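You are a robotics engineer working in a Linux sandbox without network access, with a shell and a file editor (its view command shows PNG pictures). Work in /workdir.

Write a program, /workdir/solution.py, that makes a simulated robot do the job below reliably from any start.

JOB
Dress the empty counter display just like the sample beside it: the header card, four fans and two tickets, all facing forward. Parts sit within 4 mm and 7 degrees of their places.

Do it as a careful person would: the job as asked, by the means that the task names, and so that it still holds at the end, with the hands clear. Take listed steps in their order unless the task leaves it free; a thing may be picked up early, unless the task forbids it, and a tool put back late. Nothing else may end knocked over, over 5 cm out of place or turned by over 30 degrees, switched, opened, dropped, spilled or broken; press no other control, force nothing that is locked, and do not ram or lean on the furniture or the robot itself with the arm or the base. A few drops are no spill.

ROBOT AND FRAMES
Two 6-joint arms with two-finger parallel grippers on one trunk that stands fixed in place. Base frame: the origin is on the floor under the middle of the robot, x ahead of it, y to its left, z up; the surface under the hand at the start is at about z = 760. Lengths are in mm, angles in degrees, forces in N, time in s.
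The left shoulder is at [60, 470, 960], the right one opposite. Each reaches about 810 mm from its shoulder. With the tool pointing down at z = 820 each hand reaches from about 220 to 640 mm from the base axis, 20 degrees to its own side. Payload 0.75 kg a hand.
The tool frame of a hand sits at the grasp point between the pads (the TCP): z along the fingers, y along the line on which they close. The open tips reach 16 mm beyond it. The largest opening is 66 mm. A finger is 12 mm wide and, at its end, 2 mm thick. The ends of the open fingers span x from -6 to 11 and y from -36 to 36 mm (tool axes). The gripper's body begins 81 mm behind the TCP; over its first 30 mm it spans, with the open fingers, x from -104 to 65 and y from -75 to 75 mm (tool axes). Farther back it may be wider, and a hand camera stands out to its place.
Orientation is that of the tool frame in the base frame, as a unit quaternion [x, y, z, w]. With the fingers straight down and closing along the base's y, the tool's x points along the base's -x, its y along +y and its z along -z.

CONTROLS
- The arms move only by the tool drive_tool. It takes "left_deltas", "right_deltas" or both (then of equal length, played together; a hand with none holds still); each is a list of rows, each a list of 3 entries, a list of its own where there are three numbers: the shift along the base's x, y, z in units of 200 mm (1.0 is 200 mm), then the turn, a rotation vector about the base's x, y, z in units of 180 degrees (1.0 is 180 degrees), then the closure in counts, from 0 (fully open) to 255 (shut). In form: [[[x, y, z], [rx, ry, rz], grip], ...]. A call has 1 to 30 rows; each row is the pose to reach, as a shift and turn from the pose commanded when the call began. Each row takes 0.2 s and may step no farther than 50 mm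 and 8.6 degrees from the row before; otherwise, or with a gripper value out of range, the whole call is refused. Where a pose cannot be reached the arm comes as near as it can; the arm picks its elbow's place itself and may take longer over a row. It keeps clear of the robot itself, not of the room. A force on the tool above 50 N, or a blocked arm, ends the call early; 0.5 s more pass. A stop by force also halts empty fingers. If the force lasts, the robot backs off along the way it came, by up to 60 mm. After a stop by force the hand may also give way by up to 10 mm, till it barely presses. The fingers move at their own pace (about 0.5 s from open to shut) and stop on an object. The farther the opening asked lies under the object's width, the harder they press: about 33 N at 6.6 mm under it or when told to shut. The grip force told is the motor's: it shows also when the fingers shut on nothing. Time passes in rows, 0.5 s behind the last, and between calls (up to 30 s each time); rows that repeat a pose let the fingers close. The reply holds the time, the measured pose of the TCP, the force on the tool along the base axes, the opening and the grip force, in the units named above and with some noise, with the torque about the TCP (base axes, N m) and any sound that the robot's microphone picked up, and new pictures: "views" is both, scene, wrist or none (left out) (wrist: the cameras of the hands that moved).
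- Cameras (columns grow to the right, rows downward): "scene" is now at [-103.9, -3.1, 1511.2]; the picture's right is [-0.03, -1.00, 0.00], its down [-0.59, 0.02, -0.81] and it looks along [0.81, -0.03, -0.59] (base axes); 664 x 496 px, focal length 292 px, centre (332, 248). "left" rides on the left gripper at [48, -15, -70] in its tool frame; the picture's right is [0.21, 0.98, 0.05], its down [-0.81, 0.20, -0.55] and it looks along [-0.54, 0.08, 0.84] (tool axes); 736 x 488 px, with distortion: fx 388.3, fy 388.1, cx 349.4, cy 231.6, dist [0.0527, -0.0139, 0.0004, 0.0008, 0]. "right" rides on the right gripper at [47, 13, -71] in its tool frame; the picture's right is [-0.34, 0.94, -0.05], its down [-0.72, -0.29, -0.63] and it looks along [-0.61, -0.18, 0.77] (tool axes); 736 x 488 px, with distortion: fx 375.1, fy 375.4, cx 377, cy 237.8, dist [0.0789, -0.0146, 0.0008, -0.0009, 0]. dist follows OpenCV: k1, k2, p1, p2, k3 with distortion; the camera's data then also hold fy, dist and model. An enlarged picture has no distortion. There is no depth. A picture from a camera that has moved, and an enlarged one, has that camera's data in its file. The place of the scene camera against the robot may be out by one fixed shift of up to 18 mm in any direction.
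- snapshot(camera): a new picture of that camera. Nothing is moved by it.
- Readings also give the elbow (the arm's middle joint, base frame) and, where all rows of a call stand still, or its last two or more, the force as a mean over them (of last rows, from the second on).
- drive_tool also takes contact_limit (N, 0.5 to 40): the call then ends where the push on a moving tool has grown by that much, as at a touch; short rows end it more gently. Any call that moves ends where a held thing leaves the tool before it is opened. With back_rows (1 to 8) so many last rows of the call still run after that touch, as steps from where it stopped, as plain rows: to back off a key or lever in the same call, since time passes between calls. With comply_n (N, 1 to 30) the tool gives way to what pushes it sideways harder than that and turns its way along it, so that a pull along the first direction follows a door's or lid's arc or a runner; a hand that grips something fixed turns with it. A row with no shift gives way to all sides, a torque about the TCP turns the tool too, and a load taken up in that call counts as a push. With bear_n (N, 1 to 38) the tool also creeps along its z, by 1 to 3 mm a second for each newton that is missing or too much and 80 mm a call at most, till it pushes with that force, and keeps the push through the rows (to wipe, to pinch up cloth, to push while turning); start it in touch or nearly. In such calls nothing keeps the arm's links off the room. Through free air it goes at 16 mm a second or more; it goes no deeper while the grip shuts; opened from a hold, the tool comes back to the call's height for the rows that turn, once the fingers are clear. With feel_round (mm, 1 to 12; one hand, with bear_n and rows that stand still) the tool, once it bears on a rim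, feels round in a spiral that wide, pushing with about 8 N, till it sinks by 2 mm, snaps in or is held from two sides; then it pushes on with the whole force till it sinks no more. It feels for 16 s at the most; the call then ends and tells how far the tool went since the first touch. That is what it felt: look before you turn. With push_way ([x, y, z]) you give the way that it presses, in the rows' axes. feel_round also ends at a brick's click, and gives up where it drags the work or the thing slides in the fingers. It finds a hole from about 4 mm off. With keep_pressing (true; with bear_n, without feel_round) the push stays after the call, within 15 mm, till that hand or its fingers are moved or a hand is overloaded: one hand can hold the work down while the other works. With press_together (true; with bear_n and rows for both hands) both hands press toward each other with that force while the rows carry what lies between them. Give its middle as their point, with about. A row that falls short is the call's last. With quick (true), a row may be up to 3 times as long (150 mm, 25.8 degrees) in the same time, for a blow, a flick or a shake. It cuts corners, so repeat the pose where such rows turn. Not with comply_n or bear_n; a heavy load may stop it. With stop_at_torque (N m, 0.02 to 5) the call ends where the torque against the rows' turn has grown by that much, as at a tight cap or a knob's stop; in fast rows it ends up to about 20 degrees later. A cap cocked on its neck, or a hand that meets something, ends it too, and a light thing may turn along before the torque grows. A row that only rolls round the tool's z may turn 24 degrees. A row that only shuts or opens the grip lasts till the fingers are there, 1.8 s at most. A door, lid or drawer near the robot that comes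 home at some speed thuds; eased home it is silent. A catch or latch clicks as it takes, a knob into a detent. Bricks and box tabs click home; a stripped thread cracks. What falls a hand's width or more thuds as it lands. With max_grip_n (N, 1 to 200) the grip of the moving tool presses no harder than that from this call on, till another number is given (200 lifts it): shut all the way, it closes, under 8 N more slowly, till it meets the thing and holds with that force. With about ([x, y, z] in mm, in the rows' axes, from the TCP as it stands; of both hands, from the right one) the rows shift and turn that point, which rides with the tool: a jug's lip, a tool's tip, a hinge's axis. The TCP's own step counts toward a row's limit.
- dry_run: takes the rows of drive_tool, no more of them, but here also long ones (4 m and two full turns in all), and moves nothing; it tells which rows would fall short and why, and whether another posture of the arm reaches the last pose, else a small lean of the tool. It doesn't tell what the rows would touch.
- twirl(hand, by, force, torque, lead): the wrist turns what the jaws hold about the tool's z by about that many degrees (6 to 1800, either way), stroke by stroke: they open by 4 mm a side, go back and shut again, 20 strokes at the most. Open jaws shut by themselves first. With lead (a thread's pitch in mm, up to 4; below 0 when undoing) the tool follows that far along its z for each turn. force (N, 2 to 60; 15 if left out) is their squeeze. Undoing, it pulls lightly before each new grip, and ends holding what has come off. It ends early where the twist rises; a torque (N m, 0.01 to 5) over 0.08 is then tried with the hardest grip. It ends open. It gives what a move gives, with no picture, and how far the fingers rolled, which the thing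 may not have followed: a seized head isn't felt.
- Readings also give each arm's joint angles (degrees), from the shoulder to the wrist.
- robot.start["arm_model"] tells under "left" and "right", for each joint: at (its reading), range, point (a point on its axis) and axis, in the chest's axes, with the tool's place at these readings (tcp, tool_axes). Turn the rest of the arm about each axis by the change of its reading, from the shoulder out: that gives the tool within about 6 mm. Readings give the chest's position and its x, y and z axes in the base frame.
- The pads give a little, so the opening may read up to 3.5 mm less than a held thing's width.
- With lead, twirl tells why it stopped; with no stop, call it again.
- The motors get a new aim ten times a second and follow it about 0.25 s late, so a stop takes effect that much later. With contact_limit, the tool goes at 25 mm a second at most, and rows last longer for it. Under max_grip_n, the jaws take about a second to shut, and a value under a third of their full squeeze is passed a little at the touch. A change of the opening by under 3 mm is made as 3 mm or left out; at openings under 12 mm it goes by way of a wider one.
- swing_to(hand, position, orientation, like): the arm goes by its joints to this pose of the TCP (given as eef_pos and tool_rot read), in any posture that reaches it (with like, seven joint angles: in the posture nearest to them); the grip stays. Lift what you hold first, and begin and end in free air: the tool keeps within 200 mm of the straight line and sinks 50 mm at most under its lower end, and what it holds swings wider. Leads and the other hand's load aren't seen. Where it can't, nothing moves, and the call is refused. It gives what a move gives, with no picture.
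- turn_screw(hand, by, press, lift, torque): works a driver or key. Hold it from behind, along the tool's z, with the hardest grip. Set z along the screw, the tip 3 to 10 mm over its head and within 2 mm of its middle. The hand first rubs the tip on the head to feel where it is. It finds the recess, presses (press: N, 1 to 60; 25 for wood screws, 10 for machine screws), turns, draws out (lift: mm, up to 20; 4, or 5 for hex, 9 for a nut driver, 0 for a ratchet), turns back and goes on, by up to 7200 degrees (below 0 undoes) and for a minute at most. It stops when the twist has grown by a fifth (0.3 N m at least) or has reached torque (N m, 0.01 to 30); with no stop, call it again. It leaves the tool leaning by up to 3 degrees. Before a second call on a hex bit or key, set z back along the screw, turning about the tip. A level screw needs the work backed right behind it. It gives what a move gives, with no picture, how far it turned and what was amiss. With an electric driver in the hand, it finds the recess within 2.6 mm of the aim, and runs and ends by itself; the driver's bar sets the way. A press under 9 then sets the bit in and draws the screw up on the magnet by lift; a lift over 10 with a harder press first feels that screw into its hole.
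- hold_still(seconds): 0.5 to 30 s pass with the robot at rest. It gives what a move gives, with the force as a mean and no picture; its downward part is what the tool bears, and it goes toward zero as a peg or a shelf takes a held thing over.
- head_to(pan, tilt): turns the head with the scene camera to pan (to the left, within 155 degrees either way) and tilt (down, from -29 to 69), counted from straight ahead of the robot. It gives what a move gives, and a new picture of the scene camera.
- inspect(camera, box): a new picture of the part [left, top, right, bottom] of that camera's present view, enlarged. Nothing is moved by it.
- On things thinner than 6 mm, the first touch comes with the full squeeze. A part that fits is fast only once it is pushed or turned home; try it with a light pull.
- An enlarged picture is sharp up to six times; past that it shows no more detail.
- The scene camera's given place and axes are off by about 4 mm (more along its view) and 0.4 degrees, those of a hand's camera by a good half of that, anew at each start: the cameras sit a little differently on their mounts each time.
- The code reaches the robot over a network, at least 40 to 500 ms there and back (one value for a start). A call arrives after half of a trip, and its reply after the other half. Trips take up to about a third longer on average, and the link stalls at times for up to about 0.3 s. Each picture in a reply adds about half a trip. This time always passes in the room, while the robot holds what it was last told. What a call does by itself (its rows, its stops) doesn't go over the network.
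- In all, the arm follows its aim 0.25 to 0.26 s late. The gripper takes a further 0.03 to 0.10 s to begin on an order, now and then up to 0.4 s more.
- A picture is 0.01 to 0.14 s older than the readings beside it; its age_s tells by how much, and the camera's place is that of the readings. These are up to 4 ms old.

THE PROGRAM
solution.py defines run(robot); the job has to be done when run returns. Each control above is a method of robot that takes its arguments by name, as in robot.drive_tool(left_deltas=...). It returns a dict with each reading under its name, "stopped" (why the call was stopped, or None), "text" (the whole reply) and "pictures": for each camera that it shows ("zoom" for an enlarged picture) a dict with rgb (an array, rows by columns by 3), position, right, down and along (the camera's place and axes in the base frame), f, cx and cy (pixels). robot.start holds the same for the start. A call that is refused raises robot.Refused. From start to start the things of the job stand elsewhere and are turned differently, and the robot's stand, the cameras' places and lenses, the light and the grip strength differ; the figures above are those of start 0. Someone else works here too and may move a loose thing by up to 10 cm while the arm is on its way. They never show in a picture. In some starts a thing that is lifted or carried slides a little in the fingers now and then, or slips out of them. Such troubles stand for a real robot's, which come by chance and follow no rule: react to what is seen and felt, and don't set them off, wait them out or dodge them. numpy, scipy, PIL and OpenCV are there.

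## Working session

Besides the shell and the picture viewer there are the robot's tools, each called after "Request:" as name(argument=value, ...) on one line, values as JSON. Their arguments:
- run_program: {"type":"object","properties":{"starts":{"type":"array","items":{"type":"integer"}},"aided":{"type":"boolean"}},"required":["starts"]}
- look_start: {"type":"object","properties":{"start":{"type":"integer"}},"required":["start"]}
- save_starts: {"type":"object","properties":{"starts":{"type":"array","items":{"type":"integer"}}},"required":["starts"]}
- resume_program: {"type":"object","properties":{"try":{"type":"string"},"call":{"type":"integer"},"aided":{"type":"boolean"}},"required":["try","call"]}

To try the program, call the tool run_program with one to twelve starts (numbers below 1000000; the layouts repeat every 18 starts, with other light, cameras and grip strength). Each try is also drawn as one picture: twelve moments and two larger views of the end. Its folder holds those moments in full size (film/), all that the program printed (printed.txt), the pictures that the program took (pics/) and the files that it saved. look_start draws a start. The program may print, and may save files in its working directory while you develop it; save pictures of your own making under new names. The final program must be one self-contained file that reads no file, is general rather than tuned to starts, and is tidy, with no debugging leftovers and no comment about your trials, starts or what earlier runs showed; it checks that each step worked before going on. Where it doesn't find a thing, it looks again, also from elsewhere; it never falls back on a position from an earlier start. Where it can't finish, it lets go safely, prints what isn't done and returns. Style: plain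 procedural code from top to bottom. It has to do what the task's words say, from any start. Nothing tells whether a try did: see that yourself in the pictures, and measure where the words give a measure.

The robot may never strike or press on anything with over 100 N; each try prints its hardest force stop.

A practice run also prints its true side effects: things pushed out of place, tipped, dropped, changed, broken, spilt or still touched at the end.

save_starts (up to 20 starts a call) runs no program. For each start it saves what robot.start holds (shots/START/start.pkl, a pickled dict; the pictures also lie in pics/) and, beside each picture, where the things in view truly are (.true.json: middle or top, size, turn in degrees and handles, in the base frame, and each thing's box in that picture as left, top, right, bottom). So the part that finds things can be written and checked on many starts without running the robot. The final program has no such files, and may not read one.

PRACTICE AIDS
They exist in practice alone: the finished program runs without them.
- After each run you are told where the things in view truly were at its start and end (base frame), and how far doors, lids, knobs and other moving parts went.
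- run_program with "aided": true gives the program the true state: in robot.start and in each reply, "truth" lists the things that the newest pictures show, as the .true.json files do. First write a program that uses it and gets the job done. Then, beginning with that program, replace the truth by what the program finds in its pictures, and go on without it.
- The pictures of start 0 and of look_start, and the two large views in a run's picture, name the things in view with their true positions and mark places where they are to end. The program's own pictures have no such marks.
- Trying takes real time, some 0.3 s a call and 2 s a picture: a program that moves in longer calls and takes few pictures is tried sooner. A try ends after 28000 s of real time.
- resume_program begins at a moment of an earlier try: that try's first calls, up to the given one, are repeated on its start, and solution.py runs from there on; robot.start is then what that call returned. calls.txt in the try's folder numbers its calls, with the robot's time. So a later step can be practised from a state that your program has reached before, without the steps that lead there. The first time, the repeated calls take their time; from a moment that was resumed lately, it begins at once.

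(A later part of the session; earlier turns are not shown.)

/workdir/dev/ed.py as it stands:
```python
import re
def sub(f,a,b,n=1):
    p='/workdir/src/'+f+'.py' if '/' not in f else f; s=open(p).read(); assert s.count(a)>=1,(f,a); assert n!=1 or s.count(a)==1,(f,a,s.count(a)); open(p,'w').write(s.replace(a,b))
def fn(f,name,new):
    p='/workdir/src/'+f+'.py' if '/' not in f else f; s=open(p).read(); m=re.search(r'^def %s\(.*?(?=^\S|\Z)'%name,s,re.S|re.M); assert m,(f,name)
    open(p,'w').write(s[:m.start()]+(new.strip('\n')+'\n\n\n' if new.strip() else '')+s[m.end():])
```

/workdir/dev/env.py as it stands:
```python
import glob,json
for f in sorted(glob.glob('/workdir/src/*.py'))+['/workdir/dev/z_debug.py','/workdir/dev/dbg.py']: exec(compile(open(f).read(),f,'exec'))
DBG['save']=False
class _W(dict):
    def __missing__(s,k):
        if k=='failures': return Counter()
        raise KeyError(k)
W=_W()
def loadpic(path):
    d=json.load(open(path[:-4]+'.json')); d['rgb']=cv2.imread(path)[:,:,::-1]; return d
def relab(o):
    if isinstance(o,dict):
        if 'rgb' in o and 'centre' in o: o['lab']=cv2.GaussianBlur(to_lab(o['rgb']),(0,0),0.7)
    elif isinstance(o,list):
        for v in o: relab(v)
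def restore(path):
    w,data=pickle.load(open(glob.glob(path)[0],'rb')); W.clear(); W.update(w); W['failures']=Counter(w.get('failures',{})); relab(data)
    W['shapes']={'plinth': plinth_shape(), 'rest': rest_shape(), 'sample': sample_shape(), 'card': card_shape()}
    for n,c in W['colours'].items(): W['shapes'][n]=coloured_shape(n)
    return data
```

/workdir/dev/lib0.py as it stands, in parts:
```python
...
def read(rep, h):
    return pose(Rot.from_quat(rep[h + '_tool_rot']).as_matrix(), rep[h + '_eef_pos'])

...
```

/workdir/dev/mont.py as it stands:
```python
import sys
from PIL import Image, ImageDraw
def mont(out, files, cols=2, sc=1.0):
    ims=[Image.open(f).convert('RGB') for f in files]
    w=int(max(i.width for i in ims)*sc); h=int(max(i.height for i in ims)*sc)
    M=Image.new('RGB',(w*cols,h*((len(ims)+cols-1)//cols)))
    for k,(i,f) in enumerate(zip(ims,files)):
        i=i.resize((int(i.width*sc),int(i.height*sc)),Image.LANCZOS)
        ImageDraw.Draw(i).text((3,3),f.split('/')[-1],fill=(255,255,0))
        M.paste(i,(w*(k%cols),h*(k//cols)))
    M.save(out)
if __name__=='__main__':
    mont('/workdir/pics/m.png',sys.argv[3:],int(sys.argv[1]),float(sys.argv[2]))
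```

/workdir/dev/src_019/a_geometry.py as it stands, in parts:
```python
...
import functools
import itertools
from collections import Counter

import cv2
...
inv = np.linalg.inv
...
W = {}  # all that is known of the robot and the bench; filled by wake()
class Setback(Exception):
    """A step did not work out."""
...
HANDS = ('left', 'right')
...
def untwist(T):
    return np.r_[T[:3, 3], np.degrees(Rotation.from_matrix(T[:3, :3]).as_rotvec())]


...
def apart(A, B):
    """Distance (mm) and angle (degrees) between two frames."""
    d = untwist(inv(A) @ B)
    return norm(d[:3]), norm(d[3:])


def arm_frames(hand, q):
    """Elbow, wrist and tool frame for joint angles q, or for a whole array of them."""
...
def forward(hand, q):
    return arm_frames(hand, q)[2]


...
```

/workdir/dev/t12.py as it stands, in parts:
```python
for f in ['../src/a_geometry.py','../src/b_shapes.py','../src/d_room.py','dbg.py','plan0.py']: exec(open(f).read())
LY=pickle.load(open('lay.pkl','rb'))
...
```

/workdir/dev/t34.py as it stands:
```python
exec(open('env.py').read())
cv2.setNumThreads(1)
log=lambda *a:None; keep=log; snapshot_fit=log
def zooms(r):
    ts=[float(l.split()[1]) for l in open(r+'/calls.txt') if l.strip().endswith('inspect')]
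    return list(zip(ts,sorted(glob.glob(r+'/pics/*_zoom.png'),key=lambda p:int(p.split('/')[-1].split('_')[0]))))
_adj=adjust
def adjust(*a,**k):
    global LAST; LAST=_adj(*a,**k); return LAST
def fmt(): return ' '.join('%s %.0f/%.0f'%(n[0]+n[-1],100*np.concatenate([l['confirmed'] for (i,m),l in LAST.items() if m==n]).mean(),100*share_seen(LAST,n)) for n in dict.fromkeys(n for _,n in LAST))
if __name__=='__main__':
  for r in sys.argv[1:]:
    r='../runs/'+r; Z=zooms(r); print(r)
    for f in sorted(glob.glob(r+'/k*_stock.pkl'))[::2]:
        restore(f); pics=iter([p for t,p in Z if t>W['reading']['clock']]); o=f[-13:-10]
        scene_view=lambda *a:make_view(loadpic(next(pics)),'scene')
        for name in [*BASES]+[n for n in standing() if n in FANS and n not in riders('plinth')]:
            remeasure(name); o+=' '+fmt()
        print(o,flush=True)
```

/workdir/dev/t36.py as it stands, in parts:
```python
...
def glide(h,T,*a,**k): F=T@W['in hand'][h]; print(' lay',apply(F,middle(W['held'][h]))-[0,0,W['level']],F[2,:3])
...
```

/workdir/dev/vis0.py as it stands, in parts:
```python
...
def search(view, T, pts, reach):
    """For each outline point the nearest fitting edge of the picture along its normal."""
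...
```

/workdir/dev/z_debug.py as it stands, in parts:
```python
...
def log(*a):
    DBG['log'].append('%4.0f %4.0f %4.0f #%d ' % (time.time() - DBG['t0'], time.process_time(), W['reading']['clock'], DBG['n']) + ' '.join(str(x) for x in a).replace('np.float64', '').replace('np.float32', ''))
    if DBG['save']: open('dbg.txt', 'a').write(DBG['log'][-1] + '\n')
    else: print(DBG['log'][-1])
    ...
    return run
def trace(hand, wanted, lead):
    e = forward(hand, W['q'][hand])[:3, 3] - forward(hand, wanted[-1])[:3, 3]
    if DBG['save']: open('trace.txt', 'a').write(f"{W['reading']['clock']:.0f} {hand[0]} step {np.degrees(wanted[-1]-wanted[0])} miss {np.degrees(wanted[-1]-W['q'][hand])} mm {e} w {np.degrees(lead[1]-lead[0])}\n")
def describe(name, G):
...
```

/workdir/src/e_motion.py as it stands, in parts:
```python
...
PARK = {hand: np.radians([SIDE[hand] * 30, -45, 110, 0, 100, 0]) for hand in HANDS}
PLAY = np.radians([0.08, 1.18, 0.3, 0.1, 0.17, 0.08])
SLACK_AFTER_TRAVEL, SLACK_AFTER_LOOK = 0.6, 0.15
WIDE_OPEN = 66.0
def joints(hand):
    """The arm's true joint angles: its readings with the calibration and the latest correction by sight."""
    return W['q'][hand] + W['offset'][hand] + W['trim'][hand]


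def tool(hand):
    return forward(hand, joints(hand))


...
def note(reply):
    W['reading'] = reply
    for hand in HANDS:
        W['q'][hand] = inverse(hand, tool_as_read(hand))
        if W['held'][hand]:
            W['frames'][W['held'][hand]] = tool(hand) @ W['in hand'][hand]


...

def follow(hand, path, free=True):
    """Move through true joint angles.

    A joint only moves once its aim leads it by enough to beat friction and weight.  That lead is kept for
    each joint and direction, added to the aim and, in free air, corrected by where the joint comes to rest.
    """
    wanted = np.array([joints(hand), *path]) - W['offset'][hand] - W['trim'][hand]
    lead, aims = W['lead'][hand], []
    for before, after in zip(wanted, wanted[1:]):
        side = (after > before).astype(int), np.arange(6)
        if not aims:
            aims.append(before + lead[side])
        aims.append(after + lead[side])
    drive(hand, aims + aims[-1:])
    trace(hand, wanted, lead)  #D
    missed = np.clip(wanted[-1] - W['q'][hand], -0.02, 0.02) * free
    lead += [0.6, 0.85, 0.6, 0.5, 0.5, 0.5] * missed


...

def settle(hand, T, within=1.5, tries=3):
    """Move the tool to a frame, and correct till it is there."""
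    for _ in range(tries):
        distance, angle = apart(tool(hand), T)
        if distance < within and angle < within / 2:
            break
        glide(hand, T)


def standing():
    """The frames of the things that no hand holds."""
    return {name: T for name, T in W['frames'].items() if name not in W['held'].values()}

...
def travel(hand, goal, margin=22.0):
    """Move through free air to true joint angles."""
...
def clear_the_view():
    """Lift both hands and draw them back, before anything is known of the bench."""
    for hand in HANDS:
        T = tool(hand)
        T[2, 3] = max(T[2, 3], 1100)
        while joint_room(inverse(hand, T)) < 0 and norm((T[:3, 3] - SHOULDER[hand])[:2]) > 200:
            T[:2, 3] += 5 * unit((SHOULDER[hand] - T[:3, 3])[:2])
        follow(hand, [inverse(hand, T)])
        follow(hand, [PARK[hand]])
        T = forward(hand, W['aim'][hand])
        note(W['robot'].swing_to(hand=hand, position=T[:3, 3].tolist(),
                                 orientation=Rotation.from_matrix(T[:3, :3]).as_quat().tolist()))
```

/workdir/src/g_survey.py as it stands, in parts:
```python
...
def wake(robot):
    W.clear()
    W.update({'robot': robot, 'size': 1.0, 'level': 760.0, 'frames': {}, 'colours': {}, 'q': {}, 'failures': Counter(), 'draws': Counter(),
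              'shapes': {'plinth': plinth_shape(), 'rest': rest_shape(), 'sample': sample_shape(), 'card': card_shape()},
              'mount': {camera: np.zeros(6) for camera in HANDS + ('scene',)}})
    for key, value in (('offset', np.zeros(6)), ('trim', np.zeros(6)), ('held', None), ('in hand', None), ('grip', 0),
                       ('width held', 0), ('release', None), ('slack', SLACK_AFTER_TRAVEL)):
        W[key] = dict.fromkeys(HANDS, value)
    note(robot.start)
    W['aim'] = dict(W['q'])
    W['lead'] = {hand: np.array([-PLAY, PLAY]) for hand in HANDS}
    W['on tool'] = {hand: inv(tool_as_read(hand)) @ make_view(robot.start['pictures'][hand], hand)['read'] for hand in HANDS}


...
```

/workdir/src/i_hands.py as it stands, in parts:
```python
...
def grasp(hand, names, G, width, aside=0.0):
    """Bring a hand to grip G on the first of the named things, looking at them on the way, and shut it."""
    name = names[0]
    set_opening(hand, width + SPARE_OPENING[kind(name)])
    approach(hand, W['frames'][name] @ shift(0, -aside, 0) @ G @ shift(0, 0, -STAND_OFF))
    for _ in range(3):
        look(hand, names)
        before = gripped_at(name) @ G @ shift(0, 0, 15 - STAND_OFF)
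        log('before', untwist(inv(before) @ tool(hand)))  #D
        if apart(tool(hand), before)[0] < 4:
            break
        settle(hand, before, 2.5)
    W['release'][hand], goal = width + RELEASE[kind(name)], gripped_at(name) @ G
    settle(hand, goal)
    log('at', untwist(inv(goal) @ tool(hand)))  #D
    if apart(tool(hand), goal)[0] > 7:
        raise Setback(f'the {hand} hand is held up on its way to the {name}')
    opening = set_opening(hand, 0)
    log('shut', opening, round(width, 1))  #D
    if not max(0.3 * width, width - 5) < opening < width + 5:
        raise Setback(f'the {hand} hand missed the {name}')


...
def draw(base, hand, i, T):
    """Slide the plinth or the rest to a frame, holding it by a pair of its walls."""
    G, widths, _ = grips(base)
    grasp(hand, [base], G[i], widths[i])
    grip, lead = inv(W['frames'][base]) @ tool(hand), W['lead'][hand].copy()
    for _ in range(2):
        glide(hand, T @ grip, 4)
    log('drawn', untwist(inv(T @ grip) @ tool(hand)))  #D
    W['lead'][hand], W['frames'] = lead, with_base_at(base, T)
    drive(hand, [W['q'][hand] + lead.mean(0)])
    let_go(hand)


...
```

View /workdir/pics/m.png

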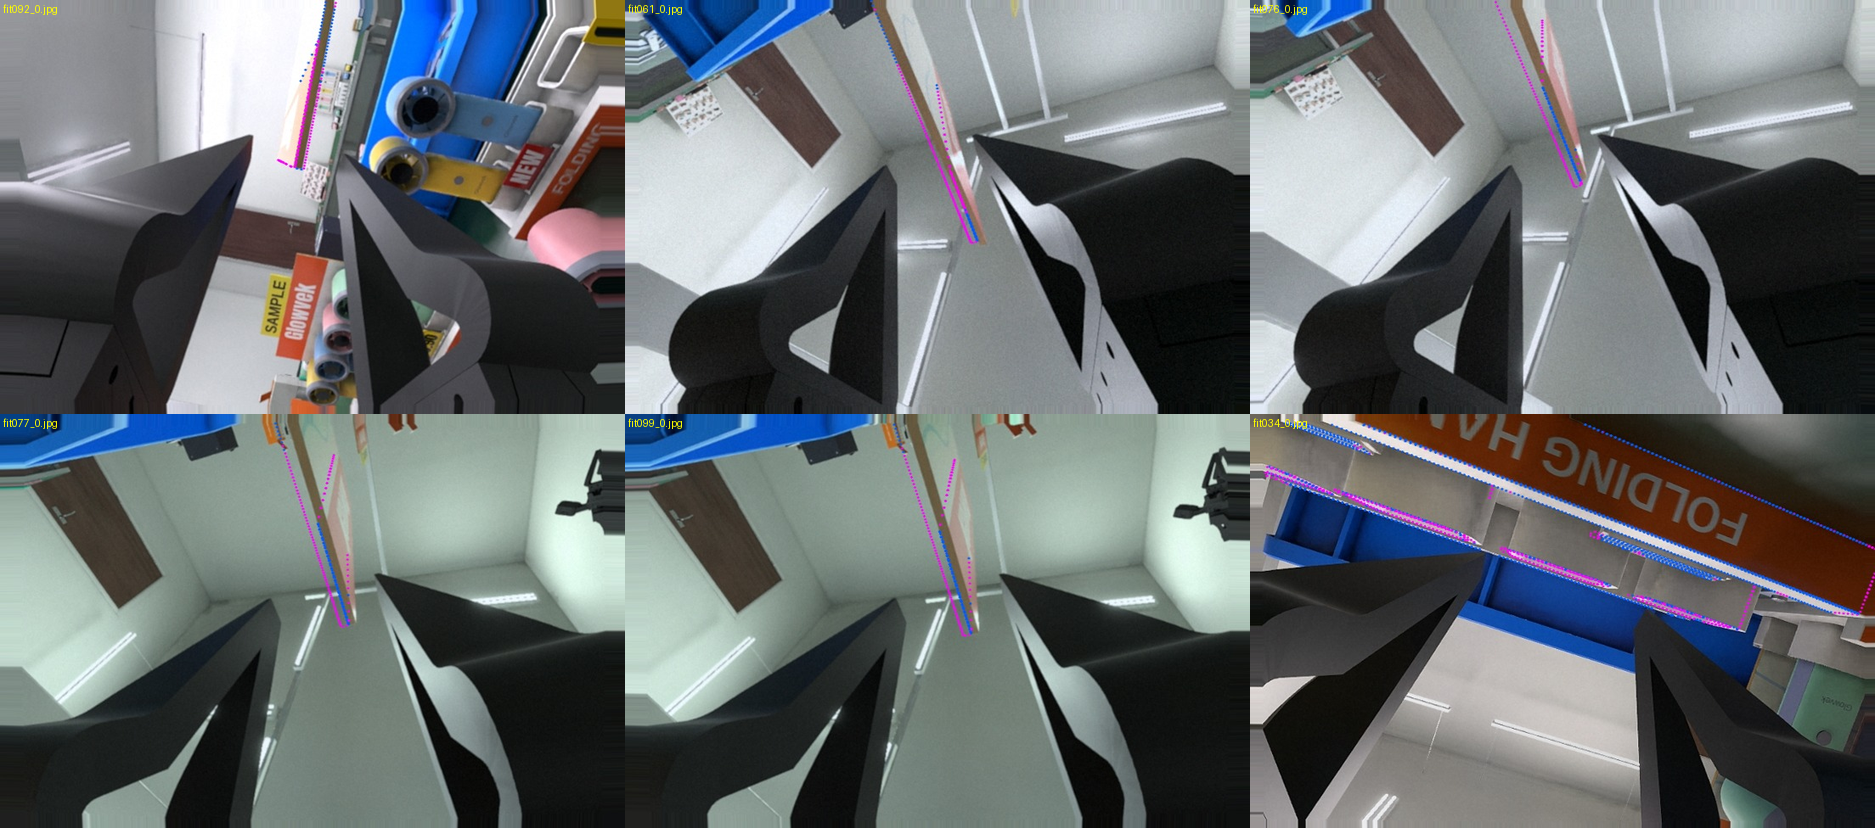

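```bash
cd /workdir && dev/lg 022_start11 'near|track' | cut -c1-150 | head -72 | grep -v ' fit ' ; dev/lg 022_start11 'near|track' | cut -c1-150 | head -30 | grep ' fit '
```

```text
 127 #17 STOCK {}
 127 #17 access plinth [0.1 0.74 1.76 1.78 0.01 1.66 1.6 ]
 127 #17 access rest [0.]
 127 #17 PICK card 1.1 right 98,212/-90^ 0
 151 #18 before [-13.23 6.55 -17.37 0.27 0.06 3.3 ]
 154 #19 before [-2.11 -0.6 0.57 0.2 0.21 0.44]
 159 #19 at [-0.86 0.25 0.23 -0.21 -0.17 -0.24]
 160 #19 shut 2.7 3.8
 163 #20 hold right card 2.7 [-0.43 0.45 0.11 -0.04 -0.26 0.15]
 169 #20 viewpoint 3.3 [0.6 0.23 -0.76] 374.0 -25.0
 175 #21 watch [3.1 0.05 53.62 -0.34 -1.51 -0.07] [0.05 0. -0.08 -0.06 -0.01 0.09]
 179 #22 watch [0.97 -0.24 37.5 0.21 -1.15 -0.13] [0.02 -0.01 -0.09 0.01 -0.07 0.05]
 184 #22 line [2.7 -1.96 31.1 -0.39 -1.71 0.19]
 191 #22 in [-4.06 3.56 27.58 0.47 0.83 -0.39]
 191 #23 watch [-4.17 3.96 27.59 0.61 0.73 -0.46] [-0.19 -0.08 0.39 0. -0.26 0.02]
 194 #24 watch [-6.21 4.87 42.77 0.49 1.08 -0.79] [0.15 0.06 -0.34 -0.01 0.01 -0.02]
 199 #25 watch [1.46 -0.13 37.21 0.24 -1.39 0.32] [0.01 0. 0.02 -0. -0.03 -0.01]
 202 #25 line [1.86 -0.77 33.93 -0.1 -1.36 0.16]
 208 #25 in [-1.3 1.27 20.03 0.2 0.24 -0.22]
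 208 #26 watch [-5.14 0.64 21.86 0.14 1.31 -0.04] [-0.03 -0.02 0.13 0.24 0.85 0.14]
 212 #27 watch [-4.45 3.25 36.76 0.43 1.16 -0.59] [0.01 0.01 0. -0.14 -0.07 -0.07]
 216 #28 watch [2.17 0.27 37.02 0.35 -1.38 0.08] [0.08 0.03 -0.15 -0.1 -0.02 -0.05]
 221 #28 line [2.17 0.05 32.53 -0.1 -1.54 0.15]
 228 #28 in [-5.26 1.44 27.97 0.47 1.02 0.09]
 228 #29 watch [-6.73 1.7 29.04 0.52 1.41 -0.05] [-0. -0.01 0.05 -0.06 0.21 0.1 ]
 231 #30 watch [-6.22 0.46 40.99 0.52 1.28 0.25] [0.04 0.02 -0.07 0.03 0.01 -0.13]
 236 #31 watch [1.51 -0.27 37.42 0.17 -1.35 0.1 ] [-0.01 0. 0.07 0.01 -0.02 0.02]
 240 #31 line [3.3 -0.19 33.52 0. -1.63 0.19]
 247 #31 in [-3.58 1.54 24.67 0.35 0.47 0.12]
 247 #32 watch [0.87 0.64 22.76 0.07 -0.78 0.03] [-0.06 -0.02 0.02 -0.08 -1.5 0.35]
 250 #33 watch [1.85 0.47 32.74 0.1 -1.01 0.21] [0.11 0.03 -0.28 0.11 -0.03 -0.27]
 255 #34 watch [1.74 -0.26 35.72 -0.04 -1.35 0.04] [-0.01 -0.01 0.02 -0.04 -0.02 -0.09]
 259 #34 line [3.17 -1.48 31.88 -0.22 -1.62 -0.04]
 266 #34 in [-4.81 2.69 27.56 0.63 0.89 -0.06]
 266 #35 watch [-6.64 3.51 29.17 0.87 1.41 -0.04] [0.04 0.01 0.06 0.05 0.27 -0.11]
 269 #36 watch [-8.47 6.47 44.38 1.06 1.66 -0.28] [-0.03 -0.02 0.12 -0. 0.02 0.12]
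 274 #37 watch [1.12 -1.68 37.15 -0.15 -1.31 0.28] [-0. -0. -0.01 -0.04 -0.04 -0.04]
 278 #37 line [2.52 -0.76 31.86 -0.2 -1.53 -0.12]
 285 #37 in [-3.69 3.21 28. 0.47 1.04 -0.41]
 285 #38 watch [-5.36 2.61 29.48 0.26 1.64 -0.47] [0.02 -0. 0.01 -0.05 0.34 0.27]
 289 #38 SETBACK the card does not go into its seat
 301 #44 STOCK {}
 313 #44 viewpoint 3.3 [0.6 0.23 -0.76] 374.0 -25.0
 319 #45 watch [-2.09 -1.69 53.26 -0.22 -1.28 0.16] [-1.5 0.23 0.7 0.08 0.49 -0.2 ]
 151 #17 fit r/cd 0.54(147) r/rt 0.79(293) | cd 0.39 rt 0.74
 154 #18 fit r/cd 0.80(261) r/rt 0.71(333) | cd 0.75 rt 0.62
 163 #19 fit r/cd 0.76(127) s/cd 0.97(763) | cd 0.88
 175 #20 fit r/cd 0.87(134) l/ph 0.89(1180) l/cd 0.91(136) s/ph 0.92(1063) s/cd 1.00(695) | cd 0.94 ph 0.90
 179 #21 fit r/cd 0.86(134) l/ph 0.87(1028) l/cd 0.97(168) s/ph 0.86(1236) s/cd 1.00(692) | cd 0.94 ph 0.85
 191 #22 fit r/cd 0.85(134) l/ph 0.85(1085) l/cd 0.90(177) s/ph 0.86(1179) s/cd 0.97(678) | cd 0.93 ph 0.83
 194 #23 fit r/cd 0.81(134) l/ph 0.87(1189) l/cd 0.99(136) s/ph 0.89(1117) s/cd 1.00(675) | cd 0.94 ph 0.87
 199 #24 fit r/cd 0.86(134) l/ph 0.86(1036) l/cd 0.96(171) s/ph 0.86(1247) s/cd 1.00(703) | cd 0.94 ph 0.84
 208 #25 fit r/cd 0.83(137) l/ph 0.79(1022) l/cd 0.91(169) s/ph 0.89(1134) s/cd 1.00(618) | cd 0.93 ph 0.80
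 212 #26 fit r/cd 0.84(137) l/ph 0.87(1137) l/cd 0.91(153) s/ph 0.91(1166) s/cd 1.00(679) | cd 0.94 ph 0.88
```

```bash
cd /workdir && for s in 0 4 7 9 14; do echo start $s; dev/lg 022_start$s 'near|track' | grep -E 'PICK|PASS|DRAG' | cut -c1-90 | tr '\n' ';'; echo; done; cat dev/t35.py; cat dev/t37.py
```

```text
start 0
 137 #17 DRAG ('plinth', 'left') [-20.99 -37.49 0.03 -0.01 0. 5.99]; 206 #25 PICK ticket 2 11.7 right 12,32/-40^ 5; 238 #28 PASS ticket 2 8.9 12,32/-41^ -12,32/40^; 322 #41 PICK ticket 1 6.0 right 12,32/-60v 0; 355 #44 PASS ticket 1 5.2 13,31/-60v -12,32/40^; 455 #57 DRAG ('rest', 'right') [1.7 -43.48 0.03 -0.01 -0.01 -12.2 ]; 503 #65 PICK fan 4 13.6 left A100/30^ 0; 534 #68 PASS fan 4 12.9 A100/30^ A60/50v; 582 #72 PASS fan 4 9.6 A59/50v B100/-20v; 832 #105 PICK fan 3 6.5 left A80/-20v -12; 919 #115 PICK card 7.1 right 0,213/-45^ 0; 944 #118 PASS card 6.6 4,211/-46^ -98,212/75^;1038 #129 PICK fan 1 4.4 left A100/0v -12;1127 #138 PICK fan 2 5.3 right A100/0^ 0;1151 #141 PASS fan 2 5.1 A100/0^ B60/-10v;
start 4
 128 #17 PICK ticket 1 9.0 right 12,32/-20^ 5; 164 #20 PASS ticket 1 6.2 11,30/-21^ -12,32/40v; 236 #33 PICK ticket 2 5.7 right 0,32/-20^ 5; 318 #45 DRAG ('rest', 'right') [0.07 0.75 0.01 -0.01 -0. 23.98]; 357 #53 PICK fan 2 5.7 left A80/30v 0; 389 #57 PASS fan 2 4.0 A78/29v B100/-20v; 479 #69 PICK fan 1 7.5 left A80/-20^ 0; 499 #72 PASS fan 1 7.2 A81/-20^ B60/50v; 534 #76 PASS fan 1 4.0 B60/50v A60/-50v; 623 #87 PICK card 9.4 right -98,100/75^ 0; 643 #90 PASS card 6.6 -97,100/75^ -98,212/60v; 683 #97 PASS card 7.4 -97,101/75^ -98,212/60v; 783 #109 PICK fan 4 6.2 right A80/-20^ 0; 802 #112 PASS fan 4 6.0 A79/-20^ B60/50^; 840 #116 PASS fan 4 2.8 B62/51^ B100/-10^; 966 #130 PICK fan 3 5.2 left A60/0v 0; 984 #133 PASS fan 3 4.5 A59/0v B100/-20v;
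start 7
 122 #21 DRAG ('plinth', 'left') [6.79 -42.49 0.02 -0. 0. 18. ]; 178 #29 DRAG ('plinth', 'left') [5. -14.6 0.01 0. 0. 8.51]; 220 #37 PICK ticket 2 6.8 right 12,32/-40v 3.5; 243 #40 PASS ticket 2 5.4 11,32/-40v -12,32/50v; 317 #53 PICK fan 4 5.4 right A60/-10^ 0; 343 #56 PASS fan 4 4.5 A61/-10^ B100/-20v; 425 #68 PICK fan 3 2.4 left A60/-30v 0; 495 #78 PICK fan 2 0.3 left A80/-20v 0; 568 #87 PICK card 4.7 right 50,213/-45^ 0; 584 #90 PASS card 4.0 49,211/-45^ -98,212/75v; 678 #103 PICK fan 1 3.5 left A80/0v 0;
start 9
 140 #17 DRAG ('plinth', 'right') [-0.18 -43.04 -0.02 0.02 -0. 11.99]; 203 #25 PICK ticket 1 6.2 right 12,32/-50v 2; 231 #28 PASS ticket 1 4.4 12,31/-51v -12,32/40v; 319 #41 PICK ticket 2 4.5 right 12,32/-40^ 2; 400 #53 DRAG ('rest', 'right') [-0.06 0.84 -0. -0. 0. -23.71]; 444 #61 PICK card 6.4 right 98,180/-90v 0; 470 #68 PICK card 6.5 right 98,100/-75v 0; 498 #76 PICK card 6.6 right 98,212/-90v 0; 520 #83 PICK card 6.7 right 98,180/-90^ 0; 551 #86 PASS card 6.2 99,180/-90^ -98,180/75^; 585 #90 PASS card 8.1 -99,175/76^ 0,213/-30v; 618 #94 PASS card 6.2 1,212/-30v -98,180/75^; 701 #107 PICK fan 2 7.1 right A80/-30^ 0; 727 #110 PASS fan 2 6.7 A81/-30^ B60/20^; 773 #118 PASS fan 2 3.6 B60/20^ B100/-20v;
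start 14
 119 #17 DRAG ('plinth', 'left') [34.23 -26.06 0. -0.01 0. 12. ]; 181 #25 DRAG ('plinth', 'left') [10.49 -5.34 0. -0.01 0. 0.51]; 225 #33 DRAG ('plinth', 'left') [8.45 -5.57 0. -0.01 0. 0.38]; 256 #41 PICK ticket 1 11.3 right 12,32/-50v 2; 277 #44 PASS ticket 1 10.0 12,31/-50v -12,32/30^; 356 #57 PICK ticket 2 9.4 right 12,32/-50v 5; 423 #69 DRAG ('rest', 'right') [19.07 -39.8 0.06 -0.02 -0.02 -17.84]; 460 #77 PICK card 6.5 right 98,212/-90v 0; 480 #84 PICK fan 4 3.7 right A80/30v 0; 504 #87 PASS fan 4 3.4 A81/30v B100/-20v; 593 #99 PICK card 6.9 right 98,212/-90v 0; 610 #105 PICK card 6.6 right 98,212/-90v 0; 673 #116 PICK fan 2 6.3 left A80/-30v 0; 690 #119 PASS fan 2 6.0 A80/-30v B60/20v; 722 #123 PASS fan 2 2.8 B61/19v B100/-10^; 830 #137 PICK fan 1 9.2 left A60/50v 0; 847 #140 PASS fan 1 8.0 A60/50v B60/-30^; 869 #145 PASS fan 1 8.6 A62/51v B100/0^; 905 #149 PASS fan 1 6.0 B96/0^ B60/-20v;1018 #162 PICK fan 3 8.7 left A80/30v -12;1034 #165 PASS fan 3 7.2 A83/31v B100/-20v;1077 #170 PASS fan 3 4.4 B98/-17v B60/-10v;
exec(open('t34.py').read().split("if __name__")[0])
for r in sys.argv[1:]:
    o=r
    for f in sorted(glob.glob('../runs/'+r+'/k*_watch.pkl')):
        hand,own,other,scene=d=restore(f); it=iter([own,other]); hand_view=lambda h:next(it); scene_view=lambda *a:scene
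        try: watch(hand)
        except Setback as e: o+=' !!'
        o+=' ['+fmt().replace('ph ','')+']'
    print(o,flush=True)
exec(open('env.py').read())
def feats(h,q):
    def U(q):
        e,w,T=arm_frames(h,q); return np.array([e[2],w[2],T[2,3]])
    return np.array([(U(q+d)-U(q-d))/2e-3 for d in 1e-3*np.eye(6)])/1000
allX=[];allY=[]
for r in sorted(glob.glob('../runs/0[12][92]_start*')):
    if r.endswith('022_start9'): continue
    X=[];Y=[]
    for f in sorted(glob.glob(r+'/k*_stock.pkl')+glob.glob(r+'/k*_watch.pkl')):
        w,_=pickle.load(open(f,'rb'))
        for h in HANDS:
            F=feats(h,w['q'][h]); X.append(np.c_[F,F[:,2]*(w['held'][h] in FANS)]); Y.append(np.degrees(w['lead'][h].mean(0)))
    if not X: continue
    X=np.array(X);Y=np.array(Y); allX.append(X); allY.append(Y)
X=np.concatenate(allX);Y=np.concatenate(allY)
for j in range(6):
    A=np.c_[X[:,j],np.ones(len(X))]; c=np.linalg.lstsq(A,Y[:,j],rcond=1e-4)[0]; print(j,c,'sd',Y[:,j].std().round(2),'->',(Y[:,j]-A@c).std().round(2),np.percentile(Y[:,j]-A@c,[0.5,99.5]))
    if j==1: print([ (y[:,1]-np.c_[x[:,1],np.ones(len(x))]@c).mean().round(2) for x,y in zip(allX,allY)])
print()
for j in range(1,5):
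    A=np.c_[X[:,j,:3]@[1,1,.5],X[:,j,3],np.ones(len(X))]; c=np.linalg.lstsq(A,Y[:,j],rcond=1e-4)[0]; print(j,c,(Y[:,j]-A@c).std().round(2),A[:,0].min(),A[:,0].max())
```

```bash
cd /workdir && cp -r src dev/src_022 && python3 - <<'E'
exec(open('/workdir/dev/ed.py').read())
sub('a_geometry','import itertools\n','import itertools\nimport re\n')
sub('e_motion',"SLACK_AFTER_TRAVEL,","SAG = np.radians([0, 1.02, 0.82, 4.3, 1.1, 0]) / 1000\nSLACK_AFTER_TRAVEL,",1)
fn('e_motion','drive','''
def drive(hand, aims):
    """Send the motors' aim through a list of joint angles, in one row or more for each."""
    steps, fell_short = [W['aim'][hand]], False
    for aim in aims:
        way = forward(hand, np.linspace(steps[-1], aim, 9))
        distance, angle = 8 * np.max([apart(A, B) for A, B in zip(way, way[1:])], axis=0)
        count = int(max(distance / 35, angle / 7.5, np.degrees(np.abs(aim - steps[-1]).max()) / 9)) + 1
        steps += list(np.linspace(steps[-1], aim, count + 1)[1:])
    while len(steps) > 1:
        start, *frames = forward(hand, steps[:31])
        rows = [[((T - start)[:3, 3] / 200).tolist(), (untwist(T @ inv(start))[3:] / 180).tolist(), W['grip'][hand]] for T in frames]
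        reply = W['robot'].drive_tool(**{hand + '_deltas': rows})
        note(reply)
        short = re.search(r'out of reach.*?row (\\d+)', reply['text'])
        if reply['stopped'] or short:  #D
            log('STOP', reply['stopped'], [l for l in reply['text'].split('\\n') if 'out of reach' in l])  #D
        steps = steps[int(short[1]) if short else len(rows):]
        W['aim'][hand] = W['q'][hand] if reply['stopped'] else steps[0]
        if reply['stopped'] or (short and fell_short):
            raise Setback(reply['stopped'] or f'the {hand} arm fell short')
        fell_short = bool(short)


def sag(hand, q):
    """How far the aim has to lead each joint to bear the arm's weight."""
    elbow, wrist, T = arm_frames(hand, q + 1e-3 * np.eye(7, 6))
    height = elbow[:, 2] + wrist[:, 2] + T[:, 2, 3] / 2
    return SAG * (height[:6] - height[6]) / 1e-3
''')
fn('e_motion','follow','''
def follow(hand, path, free=True):
    """Move through true joint angles.

    A joint only moves once its aim leads it by enough to beat friction and weight.  In free air, that lead is
    corrected by where the joint comes to rest.
    """
    wanted, aims = np.array([joints(hand), *path]) - W['offset'][hand] - W['trim'][hand], []
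    for before, after in zip(wanted, wanted[1:]):
        lead = W['lead'][hand] + np.where(after > before, PLAY, -PLAY)
        if not aims:
            aims.append(before + lead + sag(hand, before))
        aims.append(after + lead + sag(hand, after))
    drive(hand, aims + aims[-1:])
    trace(hand, wanted)  #D
    missed = np.clip(wanted[-1] - W['q'][hand], -0.02, 0.02) * free
    W['lead'][hand] = np.clip(W['lead'][hand] + [0.6, 0.85, 0.6, 0.5, 0.5, 0.5] * missed, -0.035, 0.035)
''')
fn('e_motion','settle','''
def settle(hand, T, within=1.5, tries=3):
    """Move the tool to a frame, and correct till it is there, with the foot of what it holds."""
    foot = W['in hand'][hand] if W['held'][hand] else np.eye(4)
    for _ in range(tries):
        distance, angle = apart(tool(hand) @ foot, T @ foot)
        if distance < within and angle < within / 2:
            break
        glide(hand, T)
    if apart(tool(hand), T)[0] > 7:
        raise Setback(f'the {hand} hand is held up')
''')
fn('e_motion','park','''
def restate_aim(hand):
    """Tell a parked arm its aim outright, since rows only ever give changes of it."""
    T = forward(hand, W['aim'][hand])
    note(W['robot'].swing_to(hand=hand, position=T[:3, 3].tolist(), orientation=Rotation.from_matrix(T[:3, :3]).as_quat().tolist(),
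                             like=list(W['reading'][hand + '_joint angles'])))


def park(hand):
    if np.abs(joints(hand) - PARK[hand]).max() > np.radians(12):
        travel(hand, PARK[hand])
        restate_aim(hand)
''')
fn('e_motion','set_opening','''
def set_opening(hand, opening):
    """Open or shut the fingers; returns the opening reached."""
    W['grip'][hand] = int(round(255 * (1 - min(opening, WIDE_OPEN) / WIDE_OPEN)))
    drive(hand, [W['aim'][hand]] * 2)
    return W['reading'][hand + '_grip_width']
''')
sub('e_motion','''        T = forward(hand, W['aim'][hand])
        note(W['robot'].swing_to(hand=hand, position=T[:3, 3].tolist(),
                                 orientation=Rotation.from_matrix(T[:3, :3]).as_quat().tolist()))
''','''        restate_aim(hand)
''')
sub('g_survey',"    W['lead'] = {hand: np.array([-PLAY, PLAY]) for hand in HANDS}\n","")
sub('g_survey',"('trim', np.zeros(6)), ('held'","('trim', np.zeros(6)), ('lead', np.zeros(6)), ('held'")
sub('i_hands',"W['lead'][hand].copy()","W['lead'][hand]")
sub('i_hands',"[W['q'][hand] + lead.mean(0)]","[W['q'][hand] + lead + sag(hand, W['q'][hand])]")
sub('i_hands','''    if apart(tool(hand), goal)[0] > 7:
        raise Setback(f'the {hand} hand is held up on its way to the {name}')
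''','')
sub('/workdir/dev/z_debug.py','def trace(hand, wanted, lead):','def trace(hand, wanted):')
sub('/workdir/dev/z_debug.py',"w {np.degrees(lead[1]-lead[0])}","lead {np.degrees(W['lead'][hand])}")
E
cat dev/t34.py; grep -n "hold\|PASS card" runs/022_start9/dbg.txt | grep card | cut -c11-60; R=runs/022_start9; python3 dev/mont.py 3 0.85 $R/fit087_0.jpg $R/fit091_0.jpg $R/fit095_0.jpg $R/fit098_1.jpg runs/022_start11/fit020_1.jpg runs/022_start11/fit020_0.jpg
```

```text
exec(open('env.py').read())
cv2.setNumThreads(1)
log=lambda *a:None; keep=log; snapshot_fit=log
def zooms(r):
    ts=[float(l.split()[1]) for l in open(r+'/calls.txt') if l.strip().endswith('inspect')]
    return list(zip(ts,sorted(glob.glob(r+'/pics/*_zoom.png'),key=lambda p:int(p.split('/')[-1].split('_')[0]))))
_adj=adjust
def adjust(*a,**k):
    global LAST; LAST=_adj(*a,**k); return LAST
def fmt(): return ' '.join('%s %.0f/%.0f'%(n[0]+n[-1],100*np.concatenate([l['confirmed'] for (i,m),l in LAST.items() if m==n]).mean(),100*share_seen(LAST,n)) for n in dict.fromkeys(n for _,n in LAST))
if __name__=='__main__':
  for r in sys.argv[1:]:
    r='../runs/'+r; Z=zooms(r); print(r)
    for f in sorted(glob.glob(r+'/k*_stock.pkl'))[::2]:
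        restore(f); pics=iter([p for t,p in Z if t>W['reading']['clock']]); o=f[-13:-10]
        scene_view=lambda *a:make_view(loadpic(next(pics)),'scene')
        for name in [*BASES]+[n for n in standing() if n in FANS and n not in riders('plinth')]:
            remeasure(name); o+=' '+fmt()
        print(o,flush=True)
110  551 #86 hold right card 3.2 [ 1.83 -0.01  0.7
110  551 #86 PASS card 6.2 99,180/-90^ -98,180/75^
110  556 #87 hold right card 3.2 [ 0.19 -0.27  0.8
111  585 #90 hold left card 3.2 [ 3.61 -0.07 -0.25
111  585 #90 PASS card 8.1 -99,175/76^ 0,213/-30v
111  588 #91 hold left card 3.2 [ 1.76  0.17  0.39
112  618 #94 hold right card 3.2 [-0.1   0.07 -0.0
112  618 #94 PASS card 6.2 1,212/-30v -98,180/75^
112  622 #95 hold right card 3.2 [-0.88  0.15 -0.4
113  650 #98 hold left card 3.2 [ 1.47  0.37  0.07
```

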